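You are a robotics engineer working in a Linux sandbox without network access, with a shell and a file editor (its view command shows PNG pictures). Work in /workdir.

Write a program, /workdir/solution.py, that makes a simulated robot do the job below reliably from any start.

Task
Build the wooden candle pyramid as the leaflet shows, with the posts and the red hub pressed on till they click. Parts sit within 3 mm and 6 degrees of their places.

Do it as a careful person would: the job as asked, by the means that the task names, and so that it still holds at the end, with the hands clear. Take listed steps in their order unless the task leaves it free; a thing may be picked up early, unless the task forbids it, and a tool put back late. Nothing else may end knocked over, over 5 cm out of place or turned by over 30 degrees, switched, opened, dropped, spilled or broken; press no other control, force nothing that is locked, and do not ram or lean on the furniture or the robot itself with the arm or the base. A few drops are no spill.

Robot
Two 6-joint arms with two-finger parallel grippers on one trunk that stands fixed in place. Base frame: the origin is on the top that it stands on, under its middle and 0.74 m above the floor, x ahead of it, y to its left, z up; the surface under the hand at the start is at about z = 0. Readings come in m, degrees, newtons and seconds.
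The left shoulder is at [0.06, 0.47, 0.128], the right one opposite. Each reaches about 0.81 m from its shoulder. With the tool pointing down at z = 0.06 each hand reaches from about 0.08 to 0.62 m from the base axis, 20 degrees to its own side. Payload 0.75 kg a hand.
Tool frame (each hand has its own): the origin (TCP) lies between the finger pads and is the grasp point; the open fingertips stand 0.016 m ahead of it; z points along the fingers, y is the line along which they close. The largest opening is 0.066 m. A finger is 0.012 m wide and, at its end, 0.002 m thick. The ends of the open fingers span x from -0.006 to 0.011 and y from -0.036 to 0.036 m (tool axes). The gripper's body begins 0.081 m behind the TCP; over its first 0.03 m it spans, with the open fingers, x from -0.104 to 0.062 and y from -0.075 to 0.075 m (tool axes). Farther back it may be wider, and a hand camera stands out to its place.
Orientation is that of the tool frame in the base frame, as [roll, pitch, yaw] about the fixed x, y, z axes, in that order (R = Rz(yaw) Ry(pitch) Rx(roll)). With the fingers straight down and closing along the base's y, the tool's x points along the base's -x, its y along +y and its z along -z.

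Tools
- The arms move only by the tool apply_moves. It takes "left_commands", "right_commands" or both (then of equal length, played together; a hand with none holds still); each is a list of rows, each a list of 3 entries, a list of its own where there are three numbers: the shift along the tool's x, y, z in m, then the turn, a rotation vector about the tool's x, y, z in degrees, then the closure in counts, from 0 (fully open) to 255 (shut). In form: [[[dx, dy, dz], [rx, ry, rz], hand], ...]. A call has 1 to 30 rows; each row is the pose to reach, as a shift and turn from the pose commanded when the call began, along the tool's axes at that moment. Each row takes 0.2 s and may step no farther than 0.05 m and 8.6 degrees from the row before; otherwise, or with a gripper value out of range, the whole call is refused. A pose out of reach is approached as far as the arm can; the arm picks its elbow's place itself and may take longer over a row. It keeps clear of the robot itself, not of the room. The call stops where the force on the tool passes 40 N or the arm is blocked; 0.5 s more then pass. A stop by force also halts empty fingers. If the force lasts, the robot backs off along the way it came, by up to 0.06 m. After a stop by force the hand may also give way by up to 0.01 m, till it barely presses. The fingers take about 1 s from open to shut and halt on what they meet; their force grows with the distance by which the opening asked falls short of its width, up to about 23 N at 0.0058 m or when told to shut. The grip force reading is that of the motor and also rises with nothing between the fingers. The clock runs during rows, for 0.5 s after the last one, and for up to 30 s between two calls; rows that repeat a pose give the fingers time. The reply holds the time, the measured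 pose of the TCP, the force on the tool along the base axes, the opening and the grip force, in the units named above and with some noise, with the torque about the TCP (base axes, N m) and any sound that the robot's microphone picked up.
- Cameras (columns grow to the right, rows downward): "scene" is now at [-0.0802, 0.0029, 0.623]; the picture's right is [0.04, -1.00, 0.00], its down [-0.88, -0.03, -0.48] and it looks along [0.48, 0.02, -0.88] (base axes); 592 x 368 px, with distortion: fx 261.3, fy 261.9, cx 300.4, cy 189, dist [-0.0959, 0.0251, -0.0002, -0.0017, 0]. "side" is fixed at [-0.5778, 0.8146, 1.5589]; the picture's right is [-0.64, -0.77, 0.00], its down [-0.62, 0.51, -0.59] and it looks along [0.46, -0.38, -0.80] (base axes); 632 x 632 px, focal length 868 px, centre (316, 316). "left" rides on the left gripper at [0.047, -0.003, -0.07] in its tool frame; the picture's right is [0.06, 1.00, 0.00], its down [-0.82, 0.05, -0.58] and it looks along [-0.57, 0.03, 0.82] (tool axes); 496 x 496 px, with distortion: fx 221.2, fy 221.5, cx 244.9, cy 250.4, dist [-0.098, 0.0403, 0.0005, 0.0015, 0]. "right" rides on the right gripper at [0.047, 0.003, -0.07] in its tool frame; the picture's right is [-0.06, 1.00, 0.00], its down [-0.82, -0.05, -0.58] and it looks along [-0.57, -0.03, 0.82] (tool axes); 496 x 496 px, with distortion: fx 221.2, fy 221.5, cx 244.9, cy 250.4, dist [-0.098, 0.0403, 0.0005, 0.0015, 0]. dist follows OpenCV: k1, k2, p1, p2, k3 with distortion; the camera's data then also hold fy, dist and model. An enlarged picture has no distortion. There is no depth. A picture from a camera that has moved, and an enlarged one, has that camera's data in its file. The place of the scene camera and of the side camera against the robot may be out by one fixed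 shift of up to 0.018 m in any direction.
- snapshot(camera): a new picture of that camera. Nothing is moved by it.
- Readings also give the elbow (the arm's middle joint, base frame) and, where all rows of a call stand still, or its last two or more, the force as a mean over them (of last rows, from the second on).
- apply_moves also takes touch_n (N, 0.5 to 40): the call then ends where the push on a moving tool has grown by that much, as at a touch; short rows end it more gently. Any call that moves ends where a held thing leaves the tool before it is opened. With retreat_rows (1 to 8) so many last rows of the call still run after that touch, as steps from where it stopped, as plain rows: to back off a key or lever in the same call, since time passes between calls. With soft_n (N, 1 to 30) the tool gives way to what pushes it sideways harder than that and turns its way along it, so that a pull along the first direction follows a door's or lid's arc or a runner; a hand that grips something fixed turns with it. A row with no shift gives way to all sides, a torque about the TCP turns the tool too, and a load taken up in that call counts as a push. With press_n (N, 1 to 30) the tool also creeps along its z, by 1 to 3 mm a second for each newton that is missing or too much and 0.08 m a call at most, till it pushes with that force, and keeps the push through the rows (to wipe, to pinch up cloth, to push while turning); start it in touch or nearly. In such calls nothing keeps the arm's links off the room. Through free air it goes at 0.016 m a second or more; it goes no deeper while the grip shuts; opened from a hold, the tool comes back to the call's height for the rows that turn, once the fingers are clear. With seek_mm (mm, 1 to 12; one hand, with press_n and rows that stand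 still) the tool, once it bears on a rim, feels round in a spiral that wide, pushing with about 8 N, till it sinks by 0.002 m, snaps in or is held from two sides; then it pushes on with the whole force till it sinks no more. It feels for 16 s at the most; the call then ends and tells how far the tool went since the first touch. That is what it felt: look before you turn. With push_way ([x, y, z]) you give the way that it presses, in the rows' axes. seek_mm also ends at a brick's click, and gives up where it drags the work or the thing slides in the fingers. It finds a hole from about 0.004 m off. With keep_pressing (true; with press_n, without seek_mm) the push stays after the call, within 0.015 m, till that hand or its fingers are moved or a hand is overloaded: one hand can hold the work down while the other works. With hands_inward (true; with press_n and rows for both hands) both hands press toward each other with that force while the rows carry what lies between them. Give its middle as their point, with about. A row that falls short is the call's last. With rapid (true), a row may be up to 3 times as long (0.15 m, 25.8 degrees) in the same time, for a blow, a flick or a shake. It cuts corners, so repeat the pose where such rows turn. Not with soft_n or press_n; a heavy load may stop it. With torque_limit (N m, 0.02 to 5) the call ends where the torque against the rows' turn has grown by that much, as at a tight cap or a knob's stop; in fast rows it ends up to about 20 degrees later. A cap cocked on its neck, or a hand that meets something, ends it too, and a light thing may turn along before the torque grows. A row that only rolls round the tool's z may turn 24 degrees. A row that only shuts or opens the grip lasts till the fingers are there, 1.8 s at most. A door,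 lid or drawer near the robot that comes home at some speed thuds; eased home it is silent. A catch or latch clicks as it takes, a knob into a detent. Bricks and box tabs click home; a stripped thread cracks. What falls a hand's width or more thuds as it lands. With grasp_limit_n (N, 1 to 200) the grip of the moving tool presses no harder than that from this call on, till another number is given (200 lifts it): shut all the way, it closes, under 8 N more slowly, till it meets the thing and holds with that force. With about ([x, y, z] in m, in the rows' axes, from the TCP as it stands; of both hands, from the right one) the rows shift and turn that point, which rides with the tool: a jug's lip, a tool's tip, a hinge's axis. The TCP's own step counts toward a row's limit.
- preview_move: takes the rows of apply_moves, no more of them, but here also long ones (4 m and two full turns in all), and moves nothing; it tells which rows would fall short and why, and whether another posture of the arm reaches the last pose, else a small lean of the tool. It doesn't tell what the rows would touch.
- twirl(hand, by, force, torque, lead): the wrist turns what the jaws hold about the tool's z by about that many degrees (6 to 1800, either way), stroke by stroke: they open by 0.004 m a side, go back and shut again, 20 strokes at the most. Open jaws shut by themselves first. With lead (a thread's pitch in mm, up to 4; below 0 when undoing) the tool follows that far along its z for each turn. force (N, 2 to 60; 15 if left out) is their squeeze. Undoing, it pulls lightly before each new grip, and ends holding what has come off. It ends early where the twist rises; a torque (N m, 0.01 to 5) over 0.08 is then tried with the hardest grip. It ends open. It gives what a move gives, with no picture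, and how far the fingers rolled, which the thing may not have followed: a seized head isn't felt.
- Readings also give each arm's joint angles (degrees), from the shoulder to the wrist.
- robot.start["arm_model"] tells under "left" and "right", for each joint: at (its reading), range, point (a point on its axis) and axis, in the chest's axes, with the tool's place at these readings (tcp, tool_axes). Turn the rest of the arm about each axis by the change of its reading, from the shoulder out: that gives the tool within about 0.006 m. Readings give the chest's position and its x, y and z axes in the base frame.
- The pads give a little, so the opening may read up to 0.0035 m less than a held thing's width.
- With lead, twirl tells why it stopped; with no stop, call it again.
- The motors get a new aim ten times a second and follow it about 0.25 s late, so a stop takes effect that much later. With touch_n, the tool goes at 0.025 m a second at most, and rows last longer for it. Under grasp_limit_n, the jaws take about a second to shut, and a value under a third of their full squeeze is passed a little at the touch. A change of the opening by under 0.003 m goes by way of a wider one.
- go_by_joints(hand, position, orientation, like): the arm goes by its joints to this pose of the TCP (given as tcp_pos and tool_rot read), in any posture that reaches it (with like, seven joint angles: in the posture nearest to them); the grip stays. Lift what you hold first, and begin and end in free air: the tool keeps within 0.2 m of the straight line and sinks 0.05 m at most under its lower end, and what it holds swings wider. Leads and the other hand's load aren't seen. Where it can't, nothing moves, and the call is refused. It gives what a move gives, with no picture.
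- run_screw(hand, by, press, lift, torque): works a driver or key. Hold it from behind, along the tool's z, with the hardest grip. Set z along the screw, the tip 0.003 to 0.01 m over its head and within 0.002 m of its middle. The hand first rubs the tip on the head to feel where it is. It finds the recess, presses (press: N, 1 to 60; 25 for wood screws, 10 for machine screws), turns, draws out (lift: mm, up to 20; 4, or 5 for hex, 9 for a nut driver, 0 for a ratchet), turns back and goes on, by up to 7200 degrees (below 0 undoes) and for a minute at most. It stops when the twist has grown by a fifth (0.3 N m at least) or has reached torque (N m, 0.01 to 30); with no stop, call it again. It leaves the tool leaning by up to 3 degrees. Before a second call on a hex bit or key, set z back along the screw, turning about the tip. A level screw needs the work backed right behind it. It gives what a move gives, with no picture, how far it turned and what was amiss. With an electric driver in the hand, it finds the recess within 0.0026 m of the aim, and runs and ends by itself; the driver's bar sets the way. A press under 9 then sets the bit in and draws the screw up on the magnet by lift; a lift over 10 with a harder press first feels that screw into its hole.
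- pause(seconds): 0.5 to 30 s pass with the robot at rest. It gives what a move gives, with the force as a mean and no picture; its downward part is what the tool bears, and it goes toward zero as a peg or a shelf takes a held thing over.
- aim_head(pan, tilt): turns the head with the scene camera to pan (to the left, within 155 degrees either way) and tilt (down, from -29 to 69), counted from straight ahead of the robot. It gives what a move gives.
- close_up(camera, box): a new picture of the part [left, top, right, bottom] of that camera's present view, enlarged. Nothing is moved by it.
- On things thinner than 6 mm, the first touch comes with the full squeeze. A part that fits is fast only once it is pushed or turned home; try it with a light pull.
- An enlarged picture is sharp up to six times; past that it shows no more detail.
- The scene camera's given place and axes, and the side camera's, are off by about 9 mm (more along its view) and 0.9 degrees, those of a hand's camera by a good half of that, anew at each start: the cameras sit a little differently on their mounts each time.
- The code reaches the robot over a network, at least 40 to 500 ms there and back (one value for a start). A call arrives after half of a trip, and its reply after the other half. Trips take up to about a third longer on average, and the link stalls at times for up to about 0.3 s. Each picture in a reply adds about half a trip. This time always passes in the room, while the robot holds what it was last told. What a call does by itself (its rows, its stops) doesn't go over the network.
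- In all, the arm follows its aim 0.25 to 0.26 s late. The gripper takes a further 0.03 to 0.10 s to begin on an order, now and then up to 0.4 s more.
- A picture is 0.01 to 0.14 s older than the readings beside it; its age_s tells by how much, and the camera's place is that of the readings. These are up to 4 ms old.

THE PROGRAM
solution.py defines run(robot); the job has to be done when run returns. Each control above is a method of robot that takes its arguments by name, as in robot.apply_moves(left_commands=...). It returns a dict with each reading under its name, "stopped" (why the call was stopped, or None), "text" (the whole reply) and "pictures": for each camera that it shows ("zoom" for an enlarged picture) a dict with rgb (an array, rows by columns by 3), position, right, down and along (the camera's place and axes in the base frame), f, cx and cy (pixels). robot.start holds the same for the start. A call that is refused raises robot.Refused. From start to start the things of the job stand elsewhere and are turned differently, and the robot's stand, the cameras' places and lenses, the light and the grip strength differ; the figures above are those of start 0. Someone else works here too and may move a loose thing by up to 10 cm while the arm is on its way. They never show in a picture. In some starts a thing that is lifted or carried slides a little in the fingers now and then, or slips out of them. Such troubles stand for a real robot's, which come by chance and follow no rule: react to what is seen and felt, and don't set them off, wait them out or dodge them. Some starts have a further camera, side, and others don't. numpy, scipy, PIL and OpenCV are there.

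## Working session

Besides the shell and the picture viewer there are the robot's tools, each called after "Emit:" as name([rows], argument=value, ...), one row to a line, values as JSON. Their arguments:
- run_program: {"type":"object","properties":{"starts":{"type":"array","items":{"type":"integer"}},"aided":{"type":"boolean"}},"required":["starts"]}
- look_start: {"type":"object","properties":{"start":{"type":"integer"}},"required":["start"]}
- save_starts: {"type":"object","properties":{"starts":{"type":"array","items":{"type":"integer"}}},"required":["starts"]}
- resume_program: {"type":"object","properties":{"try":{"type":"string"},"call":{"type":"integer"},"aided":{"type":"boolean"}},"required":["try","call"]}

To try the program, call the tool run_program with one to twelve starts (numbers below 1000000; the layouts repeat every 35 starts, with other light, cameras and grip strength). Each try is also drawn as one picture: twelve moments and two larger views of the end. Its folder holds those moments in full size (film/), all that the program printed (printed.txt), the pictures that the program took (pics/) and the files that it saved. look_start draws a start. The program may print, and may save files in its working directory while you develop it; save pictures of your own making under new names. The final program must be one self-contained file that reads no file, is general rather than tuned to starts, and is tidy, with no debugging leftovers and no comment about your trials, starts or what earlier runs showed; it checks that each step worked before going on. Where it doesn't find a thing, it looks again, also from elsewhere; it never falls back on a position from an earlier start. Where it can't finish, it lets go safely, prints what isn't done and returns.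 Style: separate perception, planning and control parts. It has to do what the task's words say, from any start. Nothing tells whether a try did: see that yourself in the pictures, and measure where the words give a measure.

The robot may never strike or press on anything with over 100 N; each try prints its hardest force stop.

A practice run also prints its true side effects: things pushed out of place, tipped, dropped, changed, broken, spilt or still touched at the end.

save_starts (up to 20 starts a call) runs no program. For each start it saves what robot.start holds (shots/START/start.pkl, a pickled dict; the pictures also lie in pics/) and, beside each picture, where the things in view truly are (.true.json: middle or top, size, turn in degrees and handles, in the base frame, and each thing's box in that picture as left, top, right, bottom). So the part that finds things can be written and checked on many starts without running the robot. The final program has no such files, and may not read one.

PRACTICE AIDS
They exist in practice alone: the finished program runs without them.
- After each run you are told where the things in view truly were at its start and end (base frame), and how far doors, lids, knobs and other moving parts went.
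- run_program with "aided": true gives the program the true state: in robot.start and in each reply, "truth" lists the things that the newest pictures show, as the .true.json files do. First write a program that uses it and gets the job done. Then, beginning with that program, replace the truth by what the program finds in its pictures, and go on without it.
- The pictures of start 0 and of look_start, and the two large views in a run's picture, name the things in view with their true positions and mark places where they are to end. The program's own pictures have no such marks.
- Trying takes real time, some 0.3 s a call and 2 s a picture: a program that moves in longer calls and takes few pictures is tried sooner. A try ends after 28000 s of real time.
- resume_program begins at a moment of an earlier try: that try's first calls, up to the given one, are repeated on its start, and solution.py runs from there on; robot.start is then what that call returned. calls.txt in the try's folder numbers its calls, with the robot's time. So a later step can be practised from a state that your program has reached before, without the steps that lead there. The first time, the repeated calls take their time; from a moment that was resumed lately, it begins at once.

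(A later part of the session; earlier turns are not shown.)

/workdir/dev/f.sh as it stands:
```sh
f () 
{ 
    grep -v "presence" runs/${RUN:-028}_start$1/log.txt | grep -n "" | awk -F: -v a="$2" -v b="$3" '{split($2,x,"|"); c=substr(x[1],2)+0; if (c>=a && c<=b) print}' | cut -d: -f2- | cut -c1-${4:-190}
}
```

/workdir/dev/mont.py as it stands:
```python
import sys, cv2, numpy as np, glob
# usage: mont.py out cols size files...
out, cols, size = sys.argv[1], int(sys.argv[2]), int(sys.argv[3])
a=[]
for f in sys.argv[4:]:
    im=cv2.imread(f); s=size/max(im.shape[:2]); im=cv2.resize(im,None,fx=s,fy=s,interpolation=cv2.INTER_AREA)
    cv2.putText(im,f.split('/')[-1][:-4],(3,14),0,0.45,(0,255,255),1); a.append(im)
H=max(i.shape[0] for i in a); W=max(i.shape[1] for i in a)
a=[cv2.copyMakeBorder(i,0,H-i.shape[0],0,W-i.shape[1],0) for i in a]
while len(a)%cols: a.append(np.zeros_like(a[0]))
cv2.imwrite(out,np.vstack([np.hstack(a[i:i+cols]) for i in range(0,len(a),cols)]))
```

View /workdir/runs/032_start78/film.png

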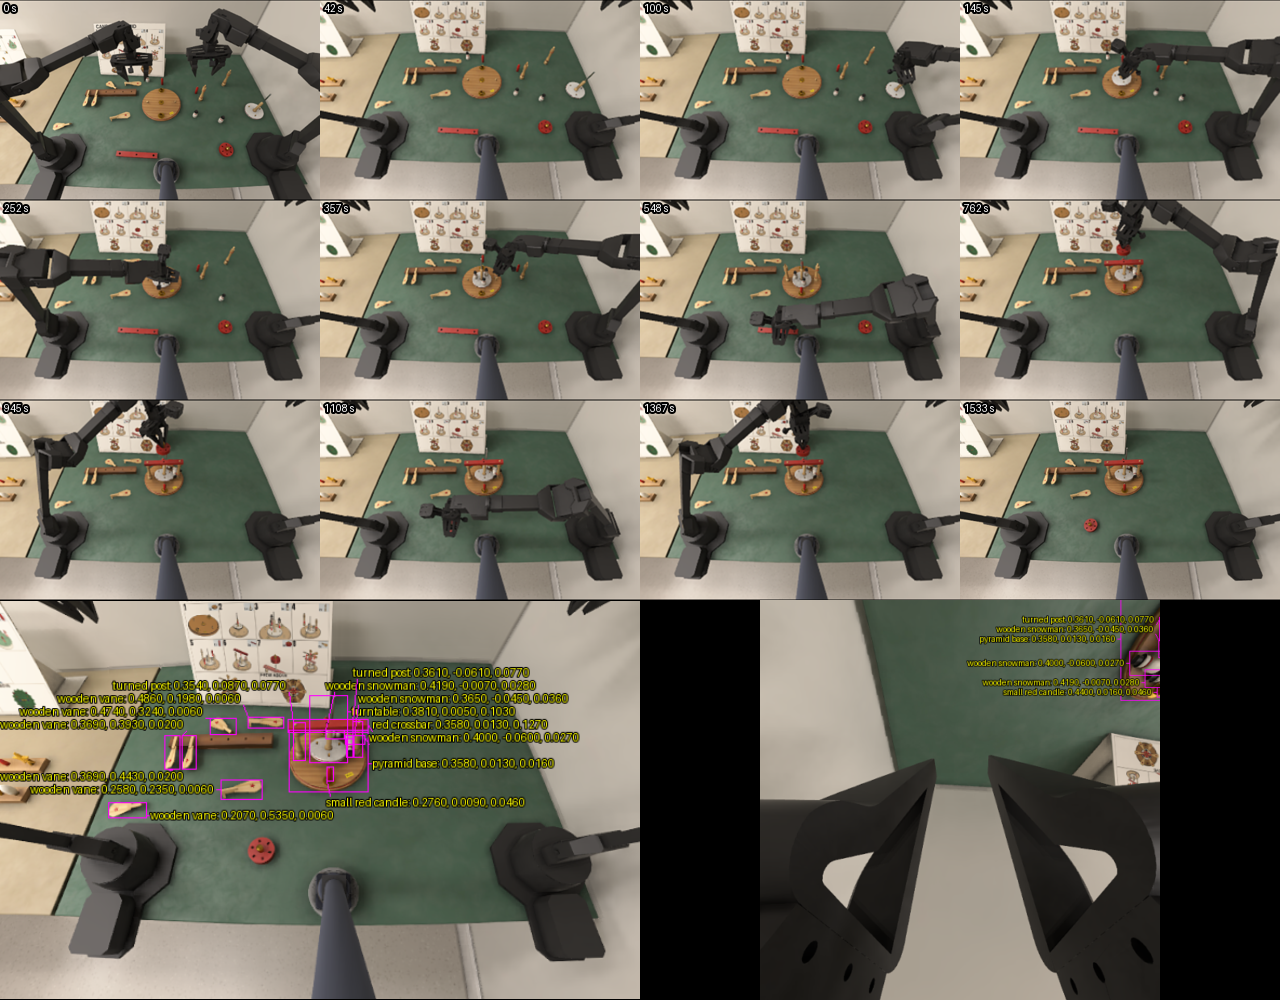

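```bash
cd /workdir; . dev/f.sh; export RUN=032; f 78 296 356 230 | grep -v "approach off"
```

```text
[298|519]   lined up in 7 [-0.35 -0.56  0.78 -0.08 -0.25 -0.  ] aside [-0.53  1.97]
[299|521]   stroke -11.3 [-1.23  2.78  5.1  -0.07 -0.25 -0.  ] F [0.  0.4 1.5] gap 12.7 q [ 47.  46.  53.  24.  67. -58.]
[300|522]   stroke -7.1 [-0.65  2.84 -0.69  0.07 -0.25 -0.  ] F [1.9 1.2 5.9] gap 12.7 q [ 47.  47.  53.  24.  66. -58.]
[301|522]   fit 132 right candle ok sup 0.84 n 68 sur 0.3 [ 0.   -0.02  0.04 -0.06  0.05 -0.  ]
[301|522]   fit 133 right base ok sup 0.85 n 176 sur 0.2 [ 0.01 -0.06 -0.    0.02 -0.01  0.02]
[305|527]   fit 134 right candle ok sup 0.94 n 165 sur 0.7 [ 0.41  0.79 -0.99 -0.58  0.88  0.01]
[305|527]   LEFT candle seated [ 0.37  0.73 -0.96 -0.58  0.87  0.  ]
[305|527]   TRUTH [422.  24.  46.] 163.0 0 believed [422.4  22.6  17.1] yaw 59 tilt 0.9
[306|527] travel right to [ 399. -422.  373.] [  8.  -8.  72.   0. 100.   0.] room 13.9 25.0
[308|535]   fit 135 scene base ok sup 0.96 n 240 sur 0.5 [-0.02  0.12 -0.   -0.    0.01 -0.01]
[309|535]   fit 136 scene candle ok sup 0.91 n 39 sur 1.3 [-0.25 -0.34  0.15  0.92 -0.53 -0.05]
[309|535] ===== PICK crossbar right cost 2.5 grip 3 spare False at [ 71.1 128.8   0. ] yaw 87 tilt 0.0 
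[309|535] travel right to [ 70. 110.  63.] [89. 36. 71. -1. 53.  3.] room 25.0 20.9
[313|544]   fit 137 right crossbar ok sup 0.95 n 190 sur 1.6 [ 0.6   0.04  0.78 -0.01 -0.14  0.07]
[315|546]   fit 138 right crossbar ok sup 0.98 n 187 sur 1.0 [-0.17 -0.03  0.46  0.   -0.02  0.05]
[316|548]   grasp miss [-0.19  1.54 -0.43  0.09  0.19 -0.25] F [ -0.1 -11.    1.7] gap 39.6 q [89. 42. 67.  0. 50.  7.]
[318|552]   glide off by [ 1.45 -0.35  0.69]  F [ 0.7 -0.3 -4.6] gap 21.0 q [89. 40. 64.  0. 55.  7.]
[319|552]   fit 139 right crossbar ok sup 0.98 n 159 sur 1.6 [-0.02  1.76  0.8   0.87 -0.18 -0.  ]
[319|552]   in hand [-0.97  0.19  0.89  0.91  0.27 -0.55] F [ 0.7 -0.3 -4.6] gap 21.0 q [89. 40. 64.  1. 55.  7.]
[319|552] ----- FIT crossbar right [340.8  21.9 121. ] yaw 90 tilt 0.1
[319|552] travel right to [341.  19. 218.] [ 57.  32.  47.  10.  83. -33.] room 20.6 25.0
[321|556]   fit 140 right crossbar ok sup 0.84 n 159 sur 0.1 [-0.04  0.02  0.03 -0.02  0.02 -0.01]
[321|556]   fit 141 right base ok sup 0.83 n 187 sur 0.2 [-0.02 -0.17  0.   -0.03 -0.02  0.01]
[323|559]   fit 142 right crossbar ok sup 0.84 n 159 sur 0.1 [-0.01  0.01  0.   -0.03 -0.02 -0.  ]
[323|559]   fit 143 right base ok sup 0.87 n 205 sur 0.4 [ 0.16 -0.08  0.08 -0.02 -0.05  0.01]
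[324|559]   head says [ 0.16  0.01  0.02 -0.35 -0.2 ] 0.92/240 1.00/210 0.74/250
[328|566]   lined up in 6 [ 0.35 -0.14 -0.11  0.12 -0.12 -0.26] aside [-0.1  0. ]
[329|568]   stroke -10.4 [ 0.76 -0.66 44.8   0.01 -0.3  -0.17] F [ 8.6 12.1  2.9] gap 21.0 q [ 56.  31.  55.  12.  76. -30.]
[330|569]   glide off by [-0.08 -0.6   0.11] [-0.   -0.62 28.12 -0.04 -0.22 -0.08] F [ 8.8 13.2  2.1] gap 21.0 q [ 56.  31.  58.  12.  73. -31.]
[332|571]   fit 144 right crossbar ok sup 0.78 n 154 sur 0.1 [-0.02 -0.    0.01 -0.02 -0.01 -0.  ]
[332|571]   fit 145 right base ok sup 0.90 n 213 sur 0.4 [-0.13  0.21 -0.    0.04  0.01  0.01]
[333|571]   head says [ 0.    0.07 -0.07 -0.09 -0.02] 0.94/239 1.00/210 0.73/250
[334|574]   lined up in 3 [ 0.3  -0.32  1.58 -0.27  0.11  0.18] aside [-0.1  0. ]
[335|576]   stroke -12.1 [ 0.47  0.51  9.29 -0.21  0.03  0.44] F [2.9 3.  4.2] gap 21.0 q [ 56.  31.  61.  13.  70. -32.]
[336|577]   stroke -11.3 [ 1.56  0.83  8.18  0.04 -0.98  0.48] F [ 2.9  0.8 15.9] gap 21.0 q [ 56.  31.  62.  13.  69. -32.]
[337|578]   stroke -3.0 [ 2.    0.85  8.08  0.06 -1.2   0.55] F [ 0.3 -1.7 17.1] gap 21.0 q [ 56.  31.  63.  13.  68. -32.]
[338|579]   stroke -3.0 [ 2.29  0.87  7.99  0.09 -1.64  0.5 ] F [ 1.  -0.5 18.5] gap 21.0 q [ 56.  30.  63.  13.  68. -32.]
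[339|580]   stroke -3.0 [ 2.46  1.01  7.88  0.24 -1.9   0.51] F [ 0.4 -1.1 20.7] gap 21.0 q [ 56.  30.  64.  13.  67. -33.]
[340|580]   fit 146 right crossbar ok sup 0.23/0.91 n 134 sur 1.2 [-1.76  0.    0.63 -0.08  7.42  0.44]
[340|580]   fit 147 right base ok sup 0.93 n 212 sur 0.5 [ 0.25 -0.09 -0.03 -0.02 -0.04  0.  ]
[340|580] !!!!! SETBACK the crossbar did not go home
[342|586]   glide off by [-2.09 -1.74 -4.22] [-1.52 -2.22 29.42 -4.33  4.96  0.9 ] F [-3.  -4.3 -9.9] gap 21.0 q [ 56.  30.  60.  13.  72. -32.]
[343|587]   glide off by [ 0.04 -1.45 -7.71] [-1.74 -3.83 46.7  -4.76  5.74  0.88] F [ -7.6 -12.5 -11.2] gap 21.0 q [ 56.  31.  55.  12.  77. -31.]
[344|589]   glide off by [ 0.26 -0.79 -5.73] [-1.64 -4.67 65.96 -4.9   6.22  0.68] F [ -8.7 -12.5 -11.7] gap 21.0 q [ 56.  32.  49.  12.  82. -30.]
[344|589] ----- FIT crossbar right [340.8  21.9 121. ] yaw 90 tilt 0.1
[344|589] travel right to [341.  19. 217.] [ 55.  26.  59.  16.  72. -37.] room 13.9 25.0
[346|591]   fit 148 right crossbar ok sup 0.73 n 159 sur 0.9 [-0.01 -0.05 -0.08 -0.04  0.64 -0.1 ]
[346|591]   fit 149 right base FAIL sup 0.05/0.09 n 213 sur 2.0 [-7.72 -3.49 -0.28 -1.96  9.72  0.32]
[346|591] !!!!! SETBACK the base is not where it was
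[348|594] travel right to [ 399. -422.  373.] [  8.  -8.  72.   0. 100.   0.] room 11.5 25.0
[350|599]   fit 150 scene base ok sup 0.06/0.85 n 233 sur 3.3 [-11.15 -16.24   1.14   0.22   0.06   2.54]
[351|599]   fit 151 scene post ok sup 0.90 n 180 sur 0.5 [ 0.01  0.14 -0.26 -0.4  -0.02 -0.13]
[352|599]   fit 152 scene candle ok sup 0.95 n 105 sur 0.6 [ 0.21 -0.41 -0.33  0.12 -0.01  0.25]
[352|599] ----- FIT crossbar right [357.5  10.7 121.7] yaw 93 tilt 0.2
[352|599] travel right to [358.   7. 218.] [ 52.  27.  58.  18.  74. -42.] room 25.0 25.0
[354|607]   fit 153 right crossbar ok sup 0.85 n 158 sur 0.6 [-0.05 -0.01  0.03  0.01  0.48 -0.12]
[354|607]   fit 154 right base ok sup 0.80 n 192 sur 0.6 [-0.14 -0.84 -0.4  -0.13 -0.03 -0.07]
[356|610]   fit 155 right crossbar ok sup 0.74 n 158 sur 0.2 [ 0.01  0.01  0.    0.    0.04 -0.02]
[356|610]   fit 156 right base ok sup 0.83 n 209 sur 0.2 [ 0.1   0.03 -0.08  0.02 -0.03  0.01]
```

```bash
cd /workdir; cat dev/trace.py; cat src/f_belief.py
```

```text
# ---------------------------------------------------------------- development tracing (not in the final file)
import os, time, traceback, pickle
np.set_printoptions(precision=2, suppress=True, linewidth=220)
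LOG = open('log.txt', 'w'); T00 = time.time(); ST = dict(call=0, fit=0, t=0.0, truth=[]); CPU = collections.Counter()
def log(*a): print(f'[{ST["call"]}|{ST["t"]:.0f}]', *a, file=LOG, flush=True)
def patch(cls, name):
    def deco(f):
        old = getattr(cls, name)
        def new(self, *a, **k): return f(old, self, *a, **k)
        setattr(cls, name, new)
    return deco
def timed(cls, name):
    @patch(cls, name)
    def _(old, self, *a, **k):
        t = time.process_time()
        try: return old(self, *a, **k)
        finally: CPU[name] += time.process_time() - t
def pz(f): return f'{f[:3,3].round(1)} yaw {yaw_of(f):.0f} tilt {tilt_of(f):.1f}'
@patch(Rig, 'call')
def _(old, self, name, **k):
    r = old(self, name, **k); ST['call'] += 1; ST['t'] = r.get('time', ST['t'])
    if r.get('truth'): ST['truth'] = r['truth']
    extra = [l for l in r['text'].split('\n') if l and not l.startswith(('left', 'right', 'time', 'chest', 'head')) and 'stops so far' not in l]
    if extra and name != 'close_up': log('  TEXT', extra, r.get('stopped'))
    return r
FITS = []
@patch(Eyes, 'fit')
def _(old, self, camera, view, body, change=np.eye(4)):
    prior = self.belief.between(camera, body)[0]; f = old(self, camera, view, body, change); FITS.append((f, difference(prior, f.frame))); return f
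@patch(Eyes, 'measure')
def _(old, self, camera, view, body, *a):
    FITS.clear(); ok = old(self, camera, view, body, *a); ST['fit'] += 1
    f, d = max(FITS, key=lambda e: e[0].merit())
    log(f'  fit {ST["fit"]} {camera.name} {body.kind.name} {"ok" if ok else "FAIL"} sup', '/'.join(f'{e[0].support:.2f}' for e in FITS), f'n {f.count:.0f} sur {f.surprise:.1f}', d)
    os.makedirs('fits', exist_ok=True); im = view.rgb.copy()
    for p in Outline(view, body.kind.solid, f.frame, self.others(camera, body), count=400).pixels:
        cv2.circle(im, tuple(np.round(p * 16).astype(int)), 10, (0, 255, 255), -1, cv2.LINE_AA, 4)
    cv2.putText(im, f'{body.kind.name} {f.support:.2f}', (4, 44), 0, 0.6, (255, 255, 0), 2)
    cv2.imwrite(f'fits/{ST["fit"]:03d}.jpg', im[:, :, ::-1], [1, 85])
    return ok
@patch(Eyes, 'measure_turning')
def _(old, self, camera, view, body):
    y = yaw_of(body.world()); ok = old(self, camera, view, body); log(f'  turned {body.kind.name} by {wrap(yaw_of(body.world()) - y):.1f} lead {ST["lead"]:.0f}'); return ok
@patch(Eyes, 'find_mount')
def _(old, self, hand):
    ok = old(self, hand); log('mount', hand.name, ok, difference(np.eye(4), hand.camera.frame)); return ok
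def state(hand): return f'F {hand.read("ft_force")} gap {hand.gap} q {hand.arm.joints.round(0)}'
@patch(Worker, 'travel')
def _(old, self, hand, joints, *a):
    sp = self.planner.roadway(hand); log(f'travel {hand.name} to', hand.kinematics.forward(joints)[:3, 3].round(), joints.round(), f'room {sp.room(hand.joints()):.1f} {sp.room(joints):.1f}')
    return old(self, hand, joints, *a)
@patch(Worker, 'pick')
def _(old, self, move):
    g = move.grip; log(f'===== PICK {move.part.kind.name} {move.hand.name} cost {move.cost:.1f} grip {HANDLING[move.part.kind].grips.index(g)} spare {g.spare} at', pz(move.part.world()), 'spot' if move.spot is not None else '')
    old(self, move); log('  in hand', difference(move.hold, inverse(move.part.frame)), state(move.hand))
@patch(Worker, 'reach_for')
def _(old, self, move):
    old(self, move); log('  grasp miss', difference(move.part.world() @ move.hold, move.hand.world()), state(move.hand))
@patch(Worker, 'crank')
def _(old, self, move): log('===== CRANK', move.hand.name); old(self, move)
@patch(Worker, 'fit')
def _(old, self, hand, seat, frame): log('----- FIT', seat.kind.name, hand.name, pz(frame)); old(self, hand, seat, frame)
@patch(Worker, 'set_down')
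def _(old, self, hand, frame): log('----- SET DOWN', hand.load.kind.name, pz(frame)); ST['seat'] = None; old(self, hand, frame)
@patch(Worker, 'line_up')
def _(old, self, hand, seat, offset, run_up):
    n = ST['call']; ST['seat'] = seat; old(self, hand, seat, offset, run_up); log(f'  lined up in {ST["call"] - n - 1}', self.miss(hand, seat, offset), 'aside', (offset @ rot(Z * hand.arm.joints[0]))[:2])
@patch(Worker, 'watch_from_aside')
def _(old, self, hand, seat):
    m = self.miss(hand, seat); FITS.clear(); old(self, hand, seat); log('  head says', (self.miss(hand, seat) - m)[:5], ' '.join(f'{f.support:.2f}/{f.count:.0f}' for f, _ in FITS))
@patch(Dial, 'read')
def _(old, self, seats):
    r = old(self, seats); ST['lead'] = r[1]; return r
@patch(Hand, 'stroke')
def _(old, self, way, *a):
    old(self, way, *a)
    if self.load: log(f'  stroke {way[2]:.1f}', JOB.worker.miss(self, ST['seat']) if ST.get('seat') and ST['seat'].kind is self.load.kind else '', state(self))
@patch(Hand, 'glide')
def _(old, self, tool, *a):
    old(self, tool, *a)
    if self.load: log('  glide off by', difference(shift(*tool[:3, 3]), shift(*self.world()[:3, 3]))[:3] @ rot(Z * self.arm.joints[0]), JOB.worker.miss(self, ST['seat']) if ST.get('seat') and ST['seat'].kind is self.load.kind else '', state(self))
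@patch(Hand, 'approach')
def _(old, self, tool, way, keep=False):
    old(self, tool, way, keep)
    if self.load: log('    approach off by', (self.world()[:3, 3] - tool[:3, 3]) @ rot(Z * self.arm.joints[0]), 'joints', self.arm.joints - self.motor_joints(tool), 'drag', self.drag, 'keep' if np.any(keep) else '')
@patch(Worker, 'look_back')
def _(old, self, hand, part):
    ST['seat'] = None; old(self, hand, part); seat = [s for s in self.scene.seats if s.part is part]
    log('  LEFT', part.kind.name, 'seated ' + str(difference(seat[0].nearest(part.world()), part.world())) if seat else 'loose ' + pz(part.world()))
    near = [t for t in ST['truth'] if part.kind.name in t['name']]
    if near:
        t = min(near, key=lambda t: norm(np.array(t['centre']) * 1000 - carry(part.world(), part.kind.solid.bounds()[0]))); log('  TRUTH', np.array(t['centre']) * 1000, t['yaw'], t['tilt'], 'believed', pz(part.world()))
@patch(Planner, 'swing')
def _(old, self, *a):
    r = old(self, *a); log(f'  swing gain {r[0]:.0f} by {5 * len(r[1])}'); return r
@patch(Scene, 'forget')
def _(old, self, thing): log('  FORGET', thing.kind.name, pz(thing.world())); old(self, thing)
@patch(Survey, 'confirm')
def _(old, self, camera, thing, rivals):
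    ok = old(self, camera, thing, rivals)
    if ok: log('  FOUND', thing.kind.name, pz(thing.world()))
    return ok
PRES = []
@patch(Survey, 'presence')
def _(old, self, camera, view, thing, *a):
    p = old(self, camera, view, thing, *a); PRES.append(f'{thing.kind.name[:3]} {p:.2f}')
    if a: log('  in seat?', PRES[-1])
    return p
@patch(Survey, 'doubts')
def _(old, self):
    PRES.clear(); r = old(self); log('  presence', ', '.join(PRES), 'DOUBTS' if r else '', *[t.kind.name for t in r]); return r
@patch(Setback, '__init__')
def _(old, self, *a): log('!!!!! SETBACK', *a); old(self, *a)
@patch(Job, 'prepare')
def _(old, self):
    old(self); log('prepared; lost', [t.kind.name for t in self.scene.lost()], 'offsets', *(h.arm.offsets for h in self.hands), 'table', self.scene.table)
    for t in ST['truth']:
        if 'base' in t['name']: log('  base error', self.scene.one(BASE).world()[:2, 3] - np.array(t['centre'][:2]) * 1000)
for c, n in ((Planner, 'next_move'), (Planner, 'spot_for'), (Planner, 'seat_for'), (Space, 'route'), (Eyes, 'measure'), (Eyes, 'measure_turning'), (Survey, 'search')): timed(c, n)
def run(robot):
    global JOB
    try:
        JOB = Job(robot); JOB.run()
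    except Exception:
        log('CRASH', traceback.format_exc()); raise
    finally:
        log('END free', [s.kind.name for s in JOB.scene.free()], 'real', round(time.time() - T00), 'cpu', round(time.process_time()), {k: round(v) for k, v in CPU.items()})


# ======================================================================================
# Perception: one joint belief about where the hands, the cameras and the things are
# ======================================================================================

class Body:
    """Anything with a pose. Its uncertain frame follows a known link from its parent."""

    def __init__(self, belief, kind=None):
        self.belief, self.kind = belief, kind
        self.parent, self.link, self.frame, self.slack = None, np.eye(4), np.eye(4), None
        self.slot = belief.enrol(self)

    def world(self):
        local = self.link @ self.frame
        return local if self.parent is None else self.parent.world() @ local

    def slopes(self):
        """The step, in its own axes, that each unknown of the belief gives this body."""
        result = np.zeros((6, len(self.belief.spread)))
        if self.parent is not None:
            result = adjoint(inverse(self.link @ self.frame)) @ self.parent.slopes()
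        result[:, self.slot] += np.eye(6)
        return result

    def correct(self, step):
        self.frame = nudge(self.frame, step)

    def put(self, parent, frame, doubt, about=None):
        """Forgets what was known and sets the body anew."""
        self.parent, self.frame = parent, frame
        self.belief.spread[self.slot, :] = self.belief.spread[:, self.slot] = 0
        self.loosen(doubt, about)
        return self

    def change(self, by):
        """Moves the body by a known shift and turn in its own axes."""
        steps, spread = adjoint(inverse(by)), self.belief.spread
        self.frame = self.frame @ by
        spread[self.slot, :] = steps @ spread[self.slot, :]
        spread[:, self.slot] = spread[:, self.slot] @ steps.T

    def loosen(self, doubt, about=None):
        """Adds doubt: shifts and turns in the frame `about`, by default the parent's axes at the body."""
        about = shift(*self.frame[:3, 3]) if about is None else about
        steps = adjoint(inverse(self.frame) @ about) * doubt
        self.belief.spread[self.slot, self.slot] += steps @ steps.T

    def fade(self, keep, doubt):
        """Lets a passing error die away and a new one of the same size take its place."""
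        self.frame = nudge(np.eye(4), keep * difference(np.eye(4), self.frame))
        self.belief.spread[self.slot, :] *= keep
        self.belief.spread[:, self.slot] *= keep
        self.belief.spread[self.slot, self.slot] += (1 - keep ** 2) * np.diag(np.square(doubt))


class Linkage(Body):
    """An arm's end. Its unknowns are the offsets of the joints from their readings."""

    def __init__(self, belief, kinematics):
        super().__init__(belief)
        self.kinematics, self.joints, self.offsets = kinematics, np.zeros(6), np.zeros(6)
        belief.spread[self.slot, self.slot] = np.diag(np.square([0.8, 0.6, 0.8, 2.5, 1.5, 2.5]))

    def world(self):
        return self.kinematics.forward(self.joints + self.offsets)

    def slopes(self):
        result = np.zeros((6, len(self.belief.spread)))
        result[:, self.slot] = self.kinematics.jacobian(self.joints + self.offsets)
        return result

    def correct(self, step):
        self.offsets = self.offsets + step


class Belief:
    """A Kalman filter with six unknowns for each body."""

    MODEL_ERROR = np.diag(np.square([0.12, 0.12, 0.12, 0.12, 0.12, 0.12]))

    def __init__(self):
        self.bodies, self.spread = [], np.zeros((0, 0))

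    def enrol(self, body):
        self.bodies.append(body)
        self.spread = np.pad(self.spread, (0, 6))
        return slice(len(self.spread) - 6, len(self.spread))

    def between(self, viewer, body):
        """The body's frame in the viewer's, its covariance, and its slopes."""
        frame = inverse(viewer.world()) @ body.world()
        slopes = body.slopes() - adjoint(inverse(frame)) @ viewer.slopes()
        return frame, slopes @ self.spread @ slopes.T, slopes

    def learn(self, viewer, body, seen, information, pull=np.zeros(6)):
        """Takes in a measurement: the body's frame as seen, and how firmly each step of it is held."""
        frame, spread, slopes = self.between(viewer, body)
        temper = np.linalg.inv(np.eye(6) + information @ self.MODEL_ERROR)
        information = temper @ information
        pull = temper @ pull + information @ difference(frame, seen)
        gain = self.spread @ slopes.T @ np.linalg.inv(np.eye(6) + information @ spread)
        for other, step in zip(self.bodies, (gain @ pull).reshape(-1, 6)):
            other.correct(step)
        self.spread = self.spread - gain @ information @ slopes @ self.spread
        self.spread = (self.spread + self.spread.T) / 2


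class Seat:
    """A place in the pyramid for one part."""

    def __init__(self, kind, parent, frame):
        self.kind, self.parent, self.frame = kind, parent, frame
        self.part, self.clicked = None, False

    def world(self):
        return self.parent.world() @ self.frame

    def nearest(self, frame):
        """Of the frames in which a part fills this seat, the one nearest to the given frame."""
        yaw = yaw_of(inverse(self.world()) @ frame)
        return self.world() @ spin(yaw - wrap(yaw, self.kind.period) if self.kind.period >= 180 else yaw)

    def takes(self, frame):
        """Whether a part at this frame sits in it."""
        step = difference(self.nearest(frame), frame)
        return norm(step[:3]) < 3 and norm(step[3:]) < 9

    def holds(self, part):
        """Whether this part is home in it."""
        return part.kind is self.kind and self.takes(part.world()) and (self.clicked or self.kind not in (POST, HUB))


class Scene:
    """The kit, those of its things whose places are known, and what stands round them."""

    def __init__(self, rig):
        self.hands = rig.hands
        self.kit = [Body(rig.belief, kind) for kind in KINDS for _ in range(kind.count)]
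        self.seats = [Seat(kind, self.one(parent), frame) for kind, parent, frames in STEPS for frame in frames]
        self.found, self.room, self.table = set(), [], None

    def known(self, thing):
        return thing in self.found and (thing.parent not in self.kit or self.known(thing.parent))

    @property
    def things(self):
        return [thing for thing in self.kit if self.known(thing)]

    def all(self, kind):
        return [thing for thing in self.things if thing.kind is kind]

    def one(self, kind):
        return next(thing for thing in self.kit if thing.kind is kind)

    def lost(self):
        return [thing for thing in self.kit if thing not in self.found]

    def loose(self, kind=None):
        return [thing for thing in self.things if thing.parent is None and kind in (None, thing.kind)]

    def free(self, kind=None):
        return [seat for seat in self.seats if seat.part is None and kind in (None, seat.kind)]

    def rides(self, thing):
        """Whether it goes round with the rotor."""
        return thing.kind in RIDERS and thing.parent in self.kit

    def family(self, body):
        """The thing and all that is fitted to it."""
        return [body] + [member for thing in self.things if thing.parent is body for member in self.family(thing)]

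    def pyramid(self):
        return [member for base in self.all(BASE) for member in self.family(base)]

    def seat_of(self, part):
        """The free seat in which the part is home, if any."""
        return next((seat for seat in self.free(part.kind) if seat.parent in self.pyramid() and seat.holds(part)), None)

    def settle(self, part, doubt):
        """Notes where a part has come to rest: home in a seat, or loose."""
        frame = part.world()
        for seat in self.seats:
            seat.part = None if seat.part is part else seat.part
        seat = self.seat_of(part)
        if seat:
            seat.part = part.put(seat.parent, inverse(seat.parent.world()) @ frame, doubt)
        elif part.parent is not None:
            part.put(None, frame, doubt)
        part.slack = ((3, 3, 4, 5, 5, 8) if seat else (6, 6, 3, 7, 7, 10), None)
        return seat

    def right_rotor(self):
        """Left alone, the turntable rights itself on its pin; only its angle stays."""
        seat = self.seats[0]
        if seat.part:
            seat.part.put(seat.parent, seat.frame @ spin(yaw_of(seat.part.frame)), (0.35, 0.35, 0.25, 0.25, 0.25, 2))
            seat.part.slack = ((0.5, 0.5, 1.5, 4, 4, 8), None)

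    def forget(self, thing):
        self.found.discard(thing)
        for seat in self.seats:
            seat.part = None if seat.part is thing else seat.part

    def is_on_table(self, point):
        return np.minimum(point - self.table[0], self.table[1] - point)[:2].min() > 35

    def shapes(self, *without):
        """The solids and frames of all but these things and hands."""
        shapes = [(thing.kind.solid, thing.world()) for thing in self.things if thing not in without]
        arms = [shape for hand in self.hands.values() if hand not in without for shape in hand.shapes()]
        return shapes + arms + [(STAND, np.eye(4))] + self.room

    def clearance(self, kind, frame, *without):
        """How far a thing put there would be from all else; below 0 it would overlap."""
        points = carry(frame, kind.cloud[::len(kind.cloud) // 200 + 1])
        return min(solid.distance(carry(inverse(other), points)).min() for solid, other in self.shapes(*without))
```

```bash
cd /workdir; D=runs/032_start78/fits; python dev/mont.py /tmp/m.png 3 520 $D/142.jpg $D/144.jpg $D/145.jpg $D/146.jpg $D/148.jpg $D/149.jpg; cat src/c_parts.py
```

```text
# ======================================================================================
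# The kit. Each part's origin lies in the face on which it rests once it is fitted.
# ======================================================================================

PLATE_TOP, WASHER_TOP, CUP_FLOOR, DISC_TOP, POST_SHOULDER, HUB_SEAT = 16, 19, 18, 8, 105, 140
POST_SPAN, CUP_SPAN, PEG_RING, SLOT_RING = 74, 82, 34, 21
PEG_BEARINGS = (-90, 30, 150)
BLADE_TWIST, RACK_TOP, SHAFT_TOP, VANE_SEAT = 28.6, 20, 152, 17.2
FINGER_TIP = 16


def make_base():
    solid = Solid().turned([(103, 0), (104.8, 1.3), (104.8, 8.4), (103.5, 10.2), (101.6, 10.3, RED),
                            (102.15, 11), (100.6, 12.1, WOOD), (100.3, 14.8), (99.2, 16),
                            (13.75, 16, BRASS), (13.75, 19), (2.93, 19), (2.93, 30), (1.95, 31), (0, 31)], WOOD)
    for side in (-1, 1):
        solid.turned([(3.95, 16), (3.95, 27), (2.75, 28.2), (0, 28.2)], WOOD, (side * POST_SPAN, 0))
        solid.turned([(13.2, 16), (16.8, 18.15), (8.9, 18.3), (8.9, 29.2), (0, 29.2)], BRASS, (0, side * CUP_SPAN))
    return solid


def make_turntable():
    solid = Solid().turned([(0, 0), (49.4, 0), (50, 0.6), (50, 3.1, RED), (50.3, 4), (50, 4.95, WHITE), (50, 7.1),
                            (49.4, 8), (10.3, 8, WOOD), (10.3, 12), (6, 20.5), (7, 26), (7, 78), (3, 86.1, STEEL),
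                            (2.95, 150.6), (1.6, 152), (0, 152)], WHITE)
    for angle in PEG_BEARINGS:
        solid.turned([(2.4, 8), (2.4, 14.8), (1.7, 15.8), (0, 15.8)], BRASS, heading(angle)[:2] * PEG_RING)
    return solid


def make_snowman():
    return Solid().turned([(0, 0), (10.3, 0), (11.5, 2.9), (11.5, 14.5), (10.75, 19), (9.6, 22), (7.1, 24.6, RED),
                           (7.85, 26.2), (6.85, 28.1), (6.2, 28.1, WHITE), (7.85, 31.5), (7.8, 34.5), (7, 37.5),
                           (5.9, 39, BLACK), (9, 39), (9, 40.5), (5.75, 40.5), (6.1, 50), (0, 50)], WHITE)


def make_post():
    return Solid().turned([(0, 0), (11, 0), (11, 14), (6.5, 19), (8.95, 24), (9, 28, RED), (9.75, 29), (9, 30, WOOD),
                           (9.05, 33.5), (6.5, 50), (6.5, 74), (8.95, 82), (8.95, 87, RED), (9.75, 88),
                           (8.95, 89, WOOD), (8.95, 105), (3.95, 105), (3.95, 119.8), (2.85, 121), (0, 121)], WOOD)


def make_candle():
    return Solid().turned([(0, 0), (6.35, 0), (7, 0.9), (7, 47), (2, 55), (0, 55)], RED)


def make_crossbar():
    solid = Solid().box((-90, 90), (-11, 11), (0, 12), RED)
    for x, radius in ((-POST_SPAN, 4.4), (0, 3.7), (POST_SPAN, 4.4)):
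        solid.turned([(radius, 12.02), (0, 12.02)], HOLE, (x, 0))
    return solid


def make_hub():
    solid = Solid().turned([(0, 0), (30, 0), (30, 16), (7.4, 16, BRASS), (7.4, 31.7), (3, 35), (4.5, 39),
                            (1.1, 44), (0, 44)], RED)
    for angle in range(0, 360, 60):
        solid.box((17.55, 24.45), (-2.45, 2.45), (15.95, 16.02), HOLE, spin(angle))
    return solid


def make_vane():
    solid = Solid().box((-5.9, 35.9), (-4.25, 4.25), (0, 10.2), WOOD)
    peg = [(x, y, z) for x in (-1, 1) for y in (-1, 1) for z in (0, -12)]
    tip = [(x * 2.2, y * 1.2, -13.2) for x in (-1, 1) for y in (-1, 1)]
    solid.block(np.vstack([np.array(peg) * (3.15, 2.15, 1), tip]), WOOD)
    blade = shift(z=5) @ pose(rot(X * BLADE_TWIST))
    edge = [(28, 9), (77.6, 20.4), (82.6, 19.6), (94.4, 13), (96.1, 9.7)]
    solid.slab(edge + [(x, -y) for x, y in edge], -1.15, 1.15, WOOD, blade)
    middle = np.array([74.1, 0])
    for angle in range(0, 360, 72):
        rim = [middle + heading(angle + turn)[:2] * r for turn, r in ((-36, 3.83), (0, 9.25), (36, 3.83))]
        solid.slab([middle] + rim, 1.15, 1.2, RED, blade)
    return solid


def make_rack():
    solid = Solid().box((-20, 20), (-150, 150), (0, RACK_TOP), BROWN)
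    for y in range(-125, 126, 50):
        solid.box((-3.5, 3.5), (y - 2.5, y + 2.5), (RACK_TOP - 0.05, RACK_TOP + 0.02), HOLE)
    return solid


def make_leaflet():
    """The card leans back; its origin is the middle of its front edge."""
    return Solid().slab([(0, 0), (195, 0), (151, 262)], -211, 211, PAPER, pose(rot(X * 90)))


@functools.lru_cache(64)
def make_fingers(gap, knuckles=True):
    """The two fingers in the tool's frame."""
    solid = Solid()
    tip = [(x, y, FINGER_TIP) for x in (-3, 7) for y in (0, 1.7)]
    root = [(-19.6, 4.6, -30), (-19.6, 22.4, -30), (16, 5.5, -30), (16, 22.4, -30)]
    knuckle = list(itertools.product((-27, 26), (4, 27), (-31, -81)))
    for side in (-1, 1):
        for corners in (tip + root, knuckle)[:1 + knuckles]:
            solid.block((np.array(corners) + Y * gap / 2) * (1, side, 1), GRIPPER)
    return solid


def make_palm():
    """The gripper's rail, motor and two cameras, in the tool's frame."""
    solid = Solid().box((-22, 22), (-75, 75), (-114, -81), GRIPPER).box((-30, 24), (-21, 21), (-165, -110), GRIPPER)
    housing = [(-58, -118), (-97, -98), (-114, -124), (-74, -148), (-24, -140), (-24, -120)]
    return solid.box((22, 62), (-11, 11), (-98, -69), GRIPPER).slab(housing, -23, 23, GRIPPER, pose(rot(X * 90)))


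def make_links():
    """The arm's links, each in the frame of the joint that moves it."""
    links = ([((-45, 45), (-52, 52), (-55, 25))],
             [((-22, 22), (-52, 52), (-20, 50)), ((-17, 17), (-17, 17), (50, 290)), ((-20, 82), (-50, 50), (268, 322))],
             [((-20, 20), (-50, 50), (-20, 45)), ((-17, 17), (-17, 17), (45, 200))],
             [((-24, 28), (-32, 32), (-100, 16))],
             [((-45, 20), (-24, 24), (-20, 45))])
    return [functools.reduce(lambda solid, box: solid.box(*box, GRIPPER), boxes, Solid()) for boxes in links]


def make_stand():
    """The fixed parts of the robot: the arms' feet and the head's mast."""
    solid = Solid().turned([(48, 0), (48, 60), (28, 60), (28, 125), (0, 125)], GRIPPER)
    solid.box((-24, 24), (-24, 24), (0, 520), GRIPPER, pose(rot(Y * -19.5), (0, 0, 110)))
    for y in (-470, 470):
        solid.slab([108 * heading(22.5 + 45 * k)[:2] for k in range(8)], 0, 6, BLACK, shift(60, y))
        solid.turned([(68, 6), (68, 78), (0, 78)], GRIPPER, (60, y))
        solid.box((-130, 0), (y - 50, y + 50), (0, 50), GRIPPER)
    return solid


def make_room(low, high, walled):
    """What lies beyond the table's edges: a wall, or else a neighbour that is to be left alone."""
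    solid = Solid()
    for turn, edge, wall in zip((0, 90, 180, 270), (high[0], high[1], -low[0], -low[1]), walled):
        solid.box((edge, edge + 3000), (-3000, 3000), (-5, 1500 if wall else 5), PAPER, spin(turn))
    return solid


def lying(z, pitch, roll=0.0):
    return pose(rot(Y * pitch) @ rot(X * roll), Z * z)


class Kind:
    """A sort of thing. It looks the same after a turn by its period; a period of 0 means it is round.

    Its rests are the ways in which it stays on a level surface, the usual one first."""

    def __init__(self, name, count, solid, colour, period, rests=(np.eye(4),)):
        self.name, self.count, self.solid, self.colour = name, count, solid, colour
        self.period, self.rests = period, rests
        self.cloud = solid.cloud(max(8, solid.bounds()[1] / 15))

    def yaws(self, rest):
        """The headings in which it looks different enough to be searched for."""
        if self is LEAFLET:
            return range(-30, 31, 3)
        if tilt_of(rest) < 1 and self.period < 180 or self is BASE:
            return [0]
        return np.arange(0, self.period if self.period == 180 else 360, min(10, 600 / self.solid.bounds()[1]))

    def leans(self, frame):
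        """By what angle a thing at this frame is off each of its rests."""
        if self.period < 180:
            return np.array([abs(tilt_of(frame) - tilt_of(rest)) for rest in self.rests])
        return np.array([angle_between(frame[2, :3], rest[2, :3]) for rest in self.rests])

    def lowest(self, frame):
        return carry(frame, self.cloud)[:, 2].min()

    def landed(self, frame):
        """A frame turned like this one, with the thing's middle over the origin and its lowest point on the table."""
        turned = pose(frame[:3, :3])
        return moved(turned, -np.r_[carry(turned, self.solid.bounds()[0])[:2], self.lowest(turned)])


UPRIGHT = np.eye(4)
LEAFLET = Kind('leaflet', 1, make_leaflet(), PAPER, 360)
BASE = Kind('base', 1, make_base(), WOOD, 180)
RACK = Kind('rack', 1, make_rack(), BROWN, 180)
TURNTABLE = Kind('turntable', 1, make_turntable(), WHITE, 120, (UPRIGHT, lying(50, 108.5)))
CROSSBAR = Kind('crossbar', 1, make_crossbar(), RED, 180, (UPRIGHT, lying(11, 0, 90)))
HUB = Kind('hub', 1, make_hub(), RED, 60, (UPRIGHT, lying(30, 90), lying(32.4, 134)))
VANE = Kind('vane', 6, make_vane(), WOOD, 360, (lying(13, 9.7, -31.5), lying(5.5, -7.7, -79), lying(13, 3.8, 158)))
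POST = Kind('post', 2, make_post(), WOOD, 0, (UPRIGHT, lying(11.3, 91.2)))
SNOWMAN = Kind('snowman', 3, make_snowman(), WHITE, 0, (UPRIGHT, lying(12.8, 95.5)))
CANDLE = Kind('candle', 2, make_candle(), RED, 0, (UPRIGHT, lying(7, 90)))
KINDS = (LEAFLET, BASE, RACK, TURNTABLE, CROSSBAR, HUB, VANE, POST, SNOWMAN, CANDLE)
STAYERS, RIDERS = (LEAFLET, BASE, RACK), (SNOWMAN, VANE)
RACK_SEATS = [shift(y=y) @ spin(yaw) @ lying(RACK_TOP + 1, 4) for y in range(-125, 126, 50) for yaw in (0, 180)]
PALM, LINKS, STAND = make_palm(), make_links(), make_stand()

# The leaflet's steps after the base: which kind goes onto which, and where.
STEPS = ((TURNTABLE, BASE, [shift(z=WASHER_TOP)]),
         (SNOWMAN, TURNTABLE, [spin(angle) @ shift(PEG_RING, 0, DISC_TOP) for angle in PEG_BEARINGS]),
         (POST, BASE, [shift(x, 0, PLATE_TOP) for x in (-POST_SPAN, POST_SPAN)]),
         (CANDLE, BASE, [shift(0, y, CUP_FLOOR) for y in (-CUP_SPAN, CUP_SPAN)]),
         (CROSSBAR, BASE, [shift(z=PLATE_TOP + POST_SHOULDER)]),
         (HUB, TURNTABLE, [shift(z=HUB_SEAT)]),
         (VANE, HUB, [spin(angle) @ shift(SLOT_RING, 0, VANE_SEAT) for angle in range(0, 360, 60)]))
```

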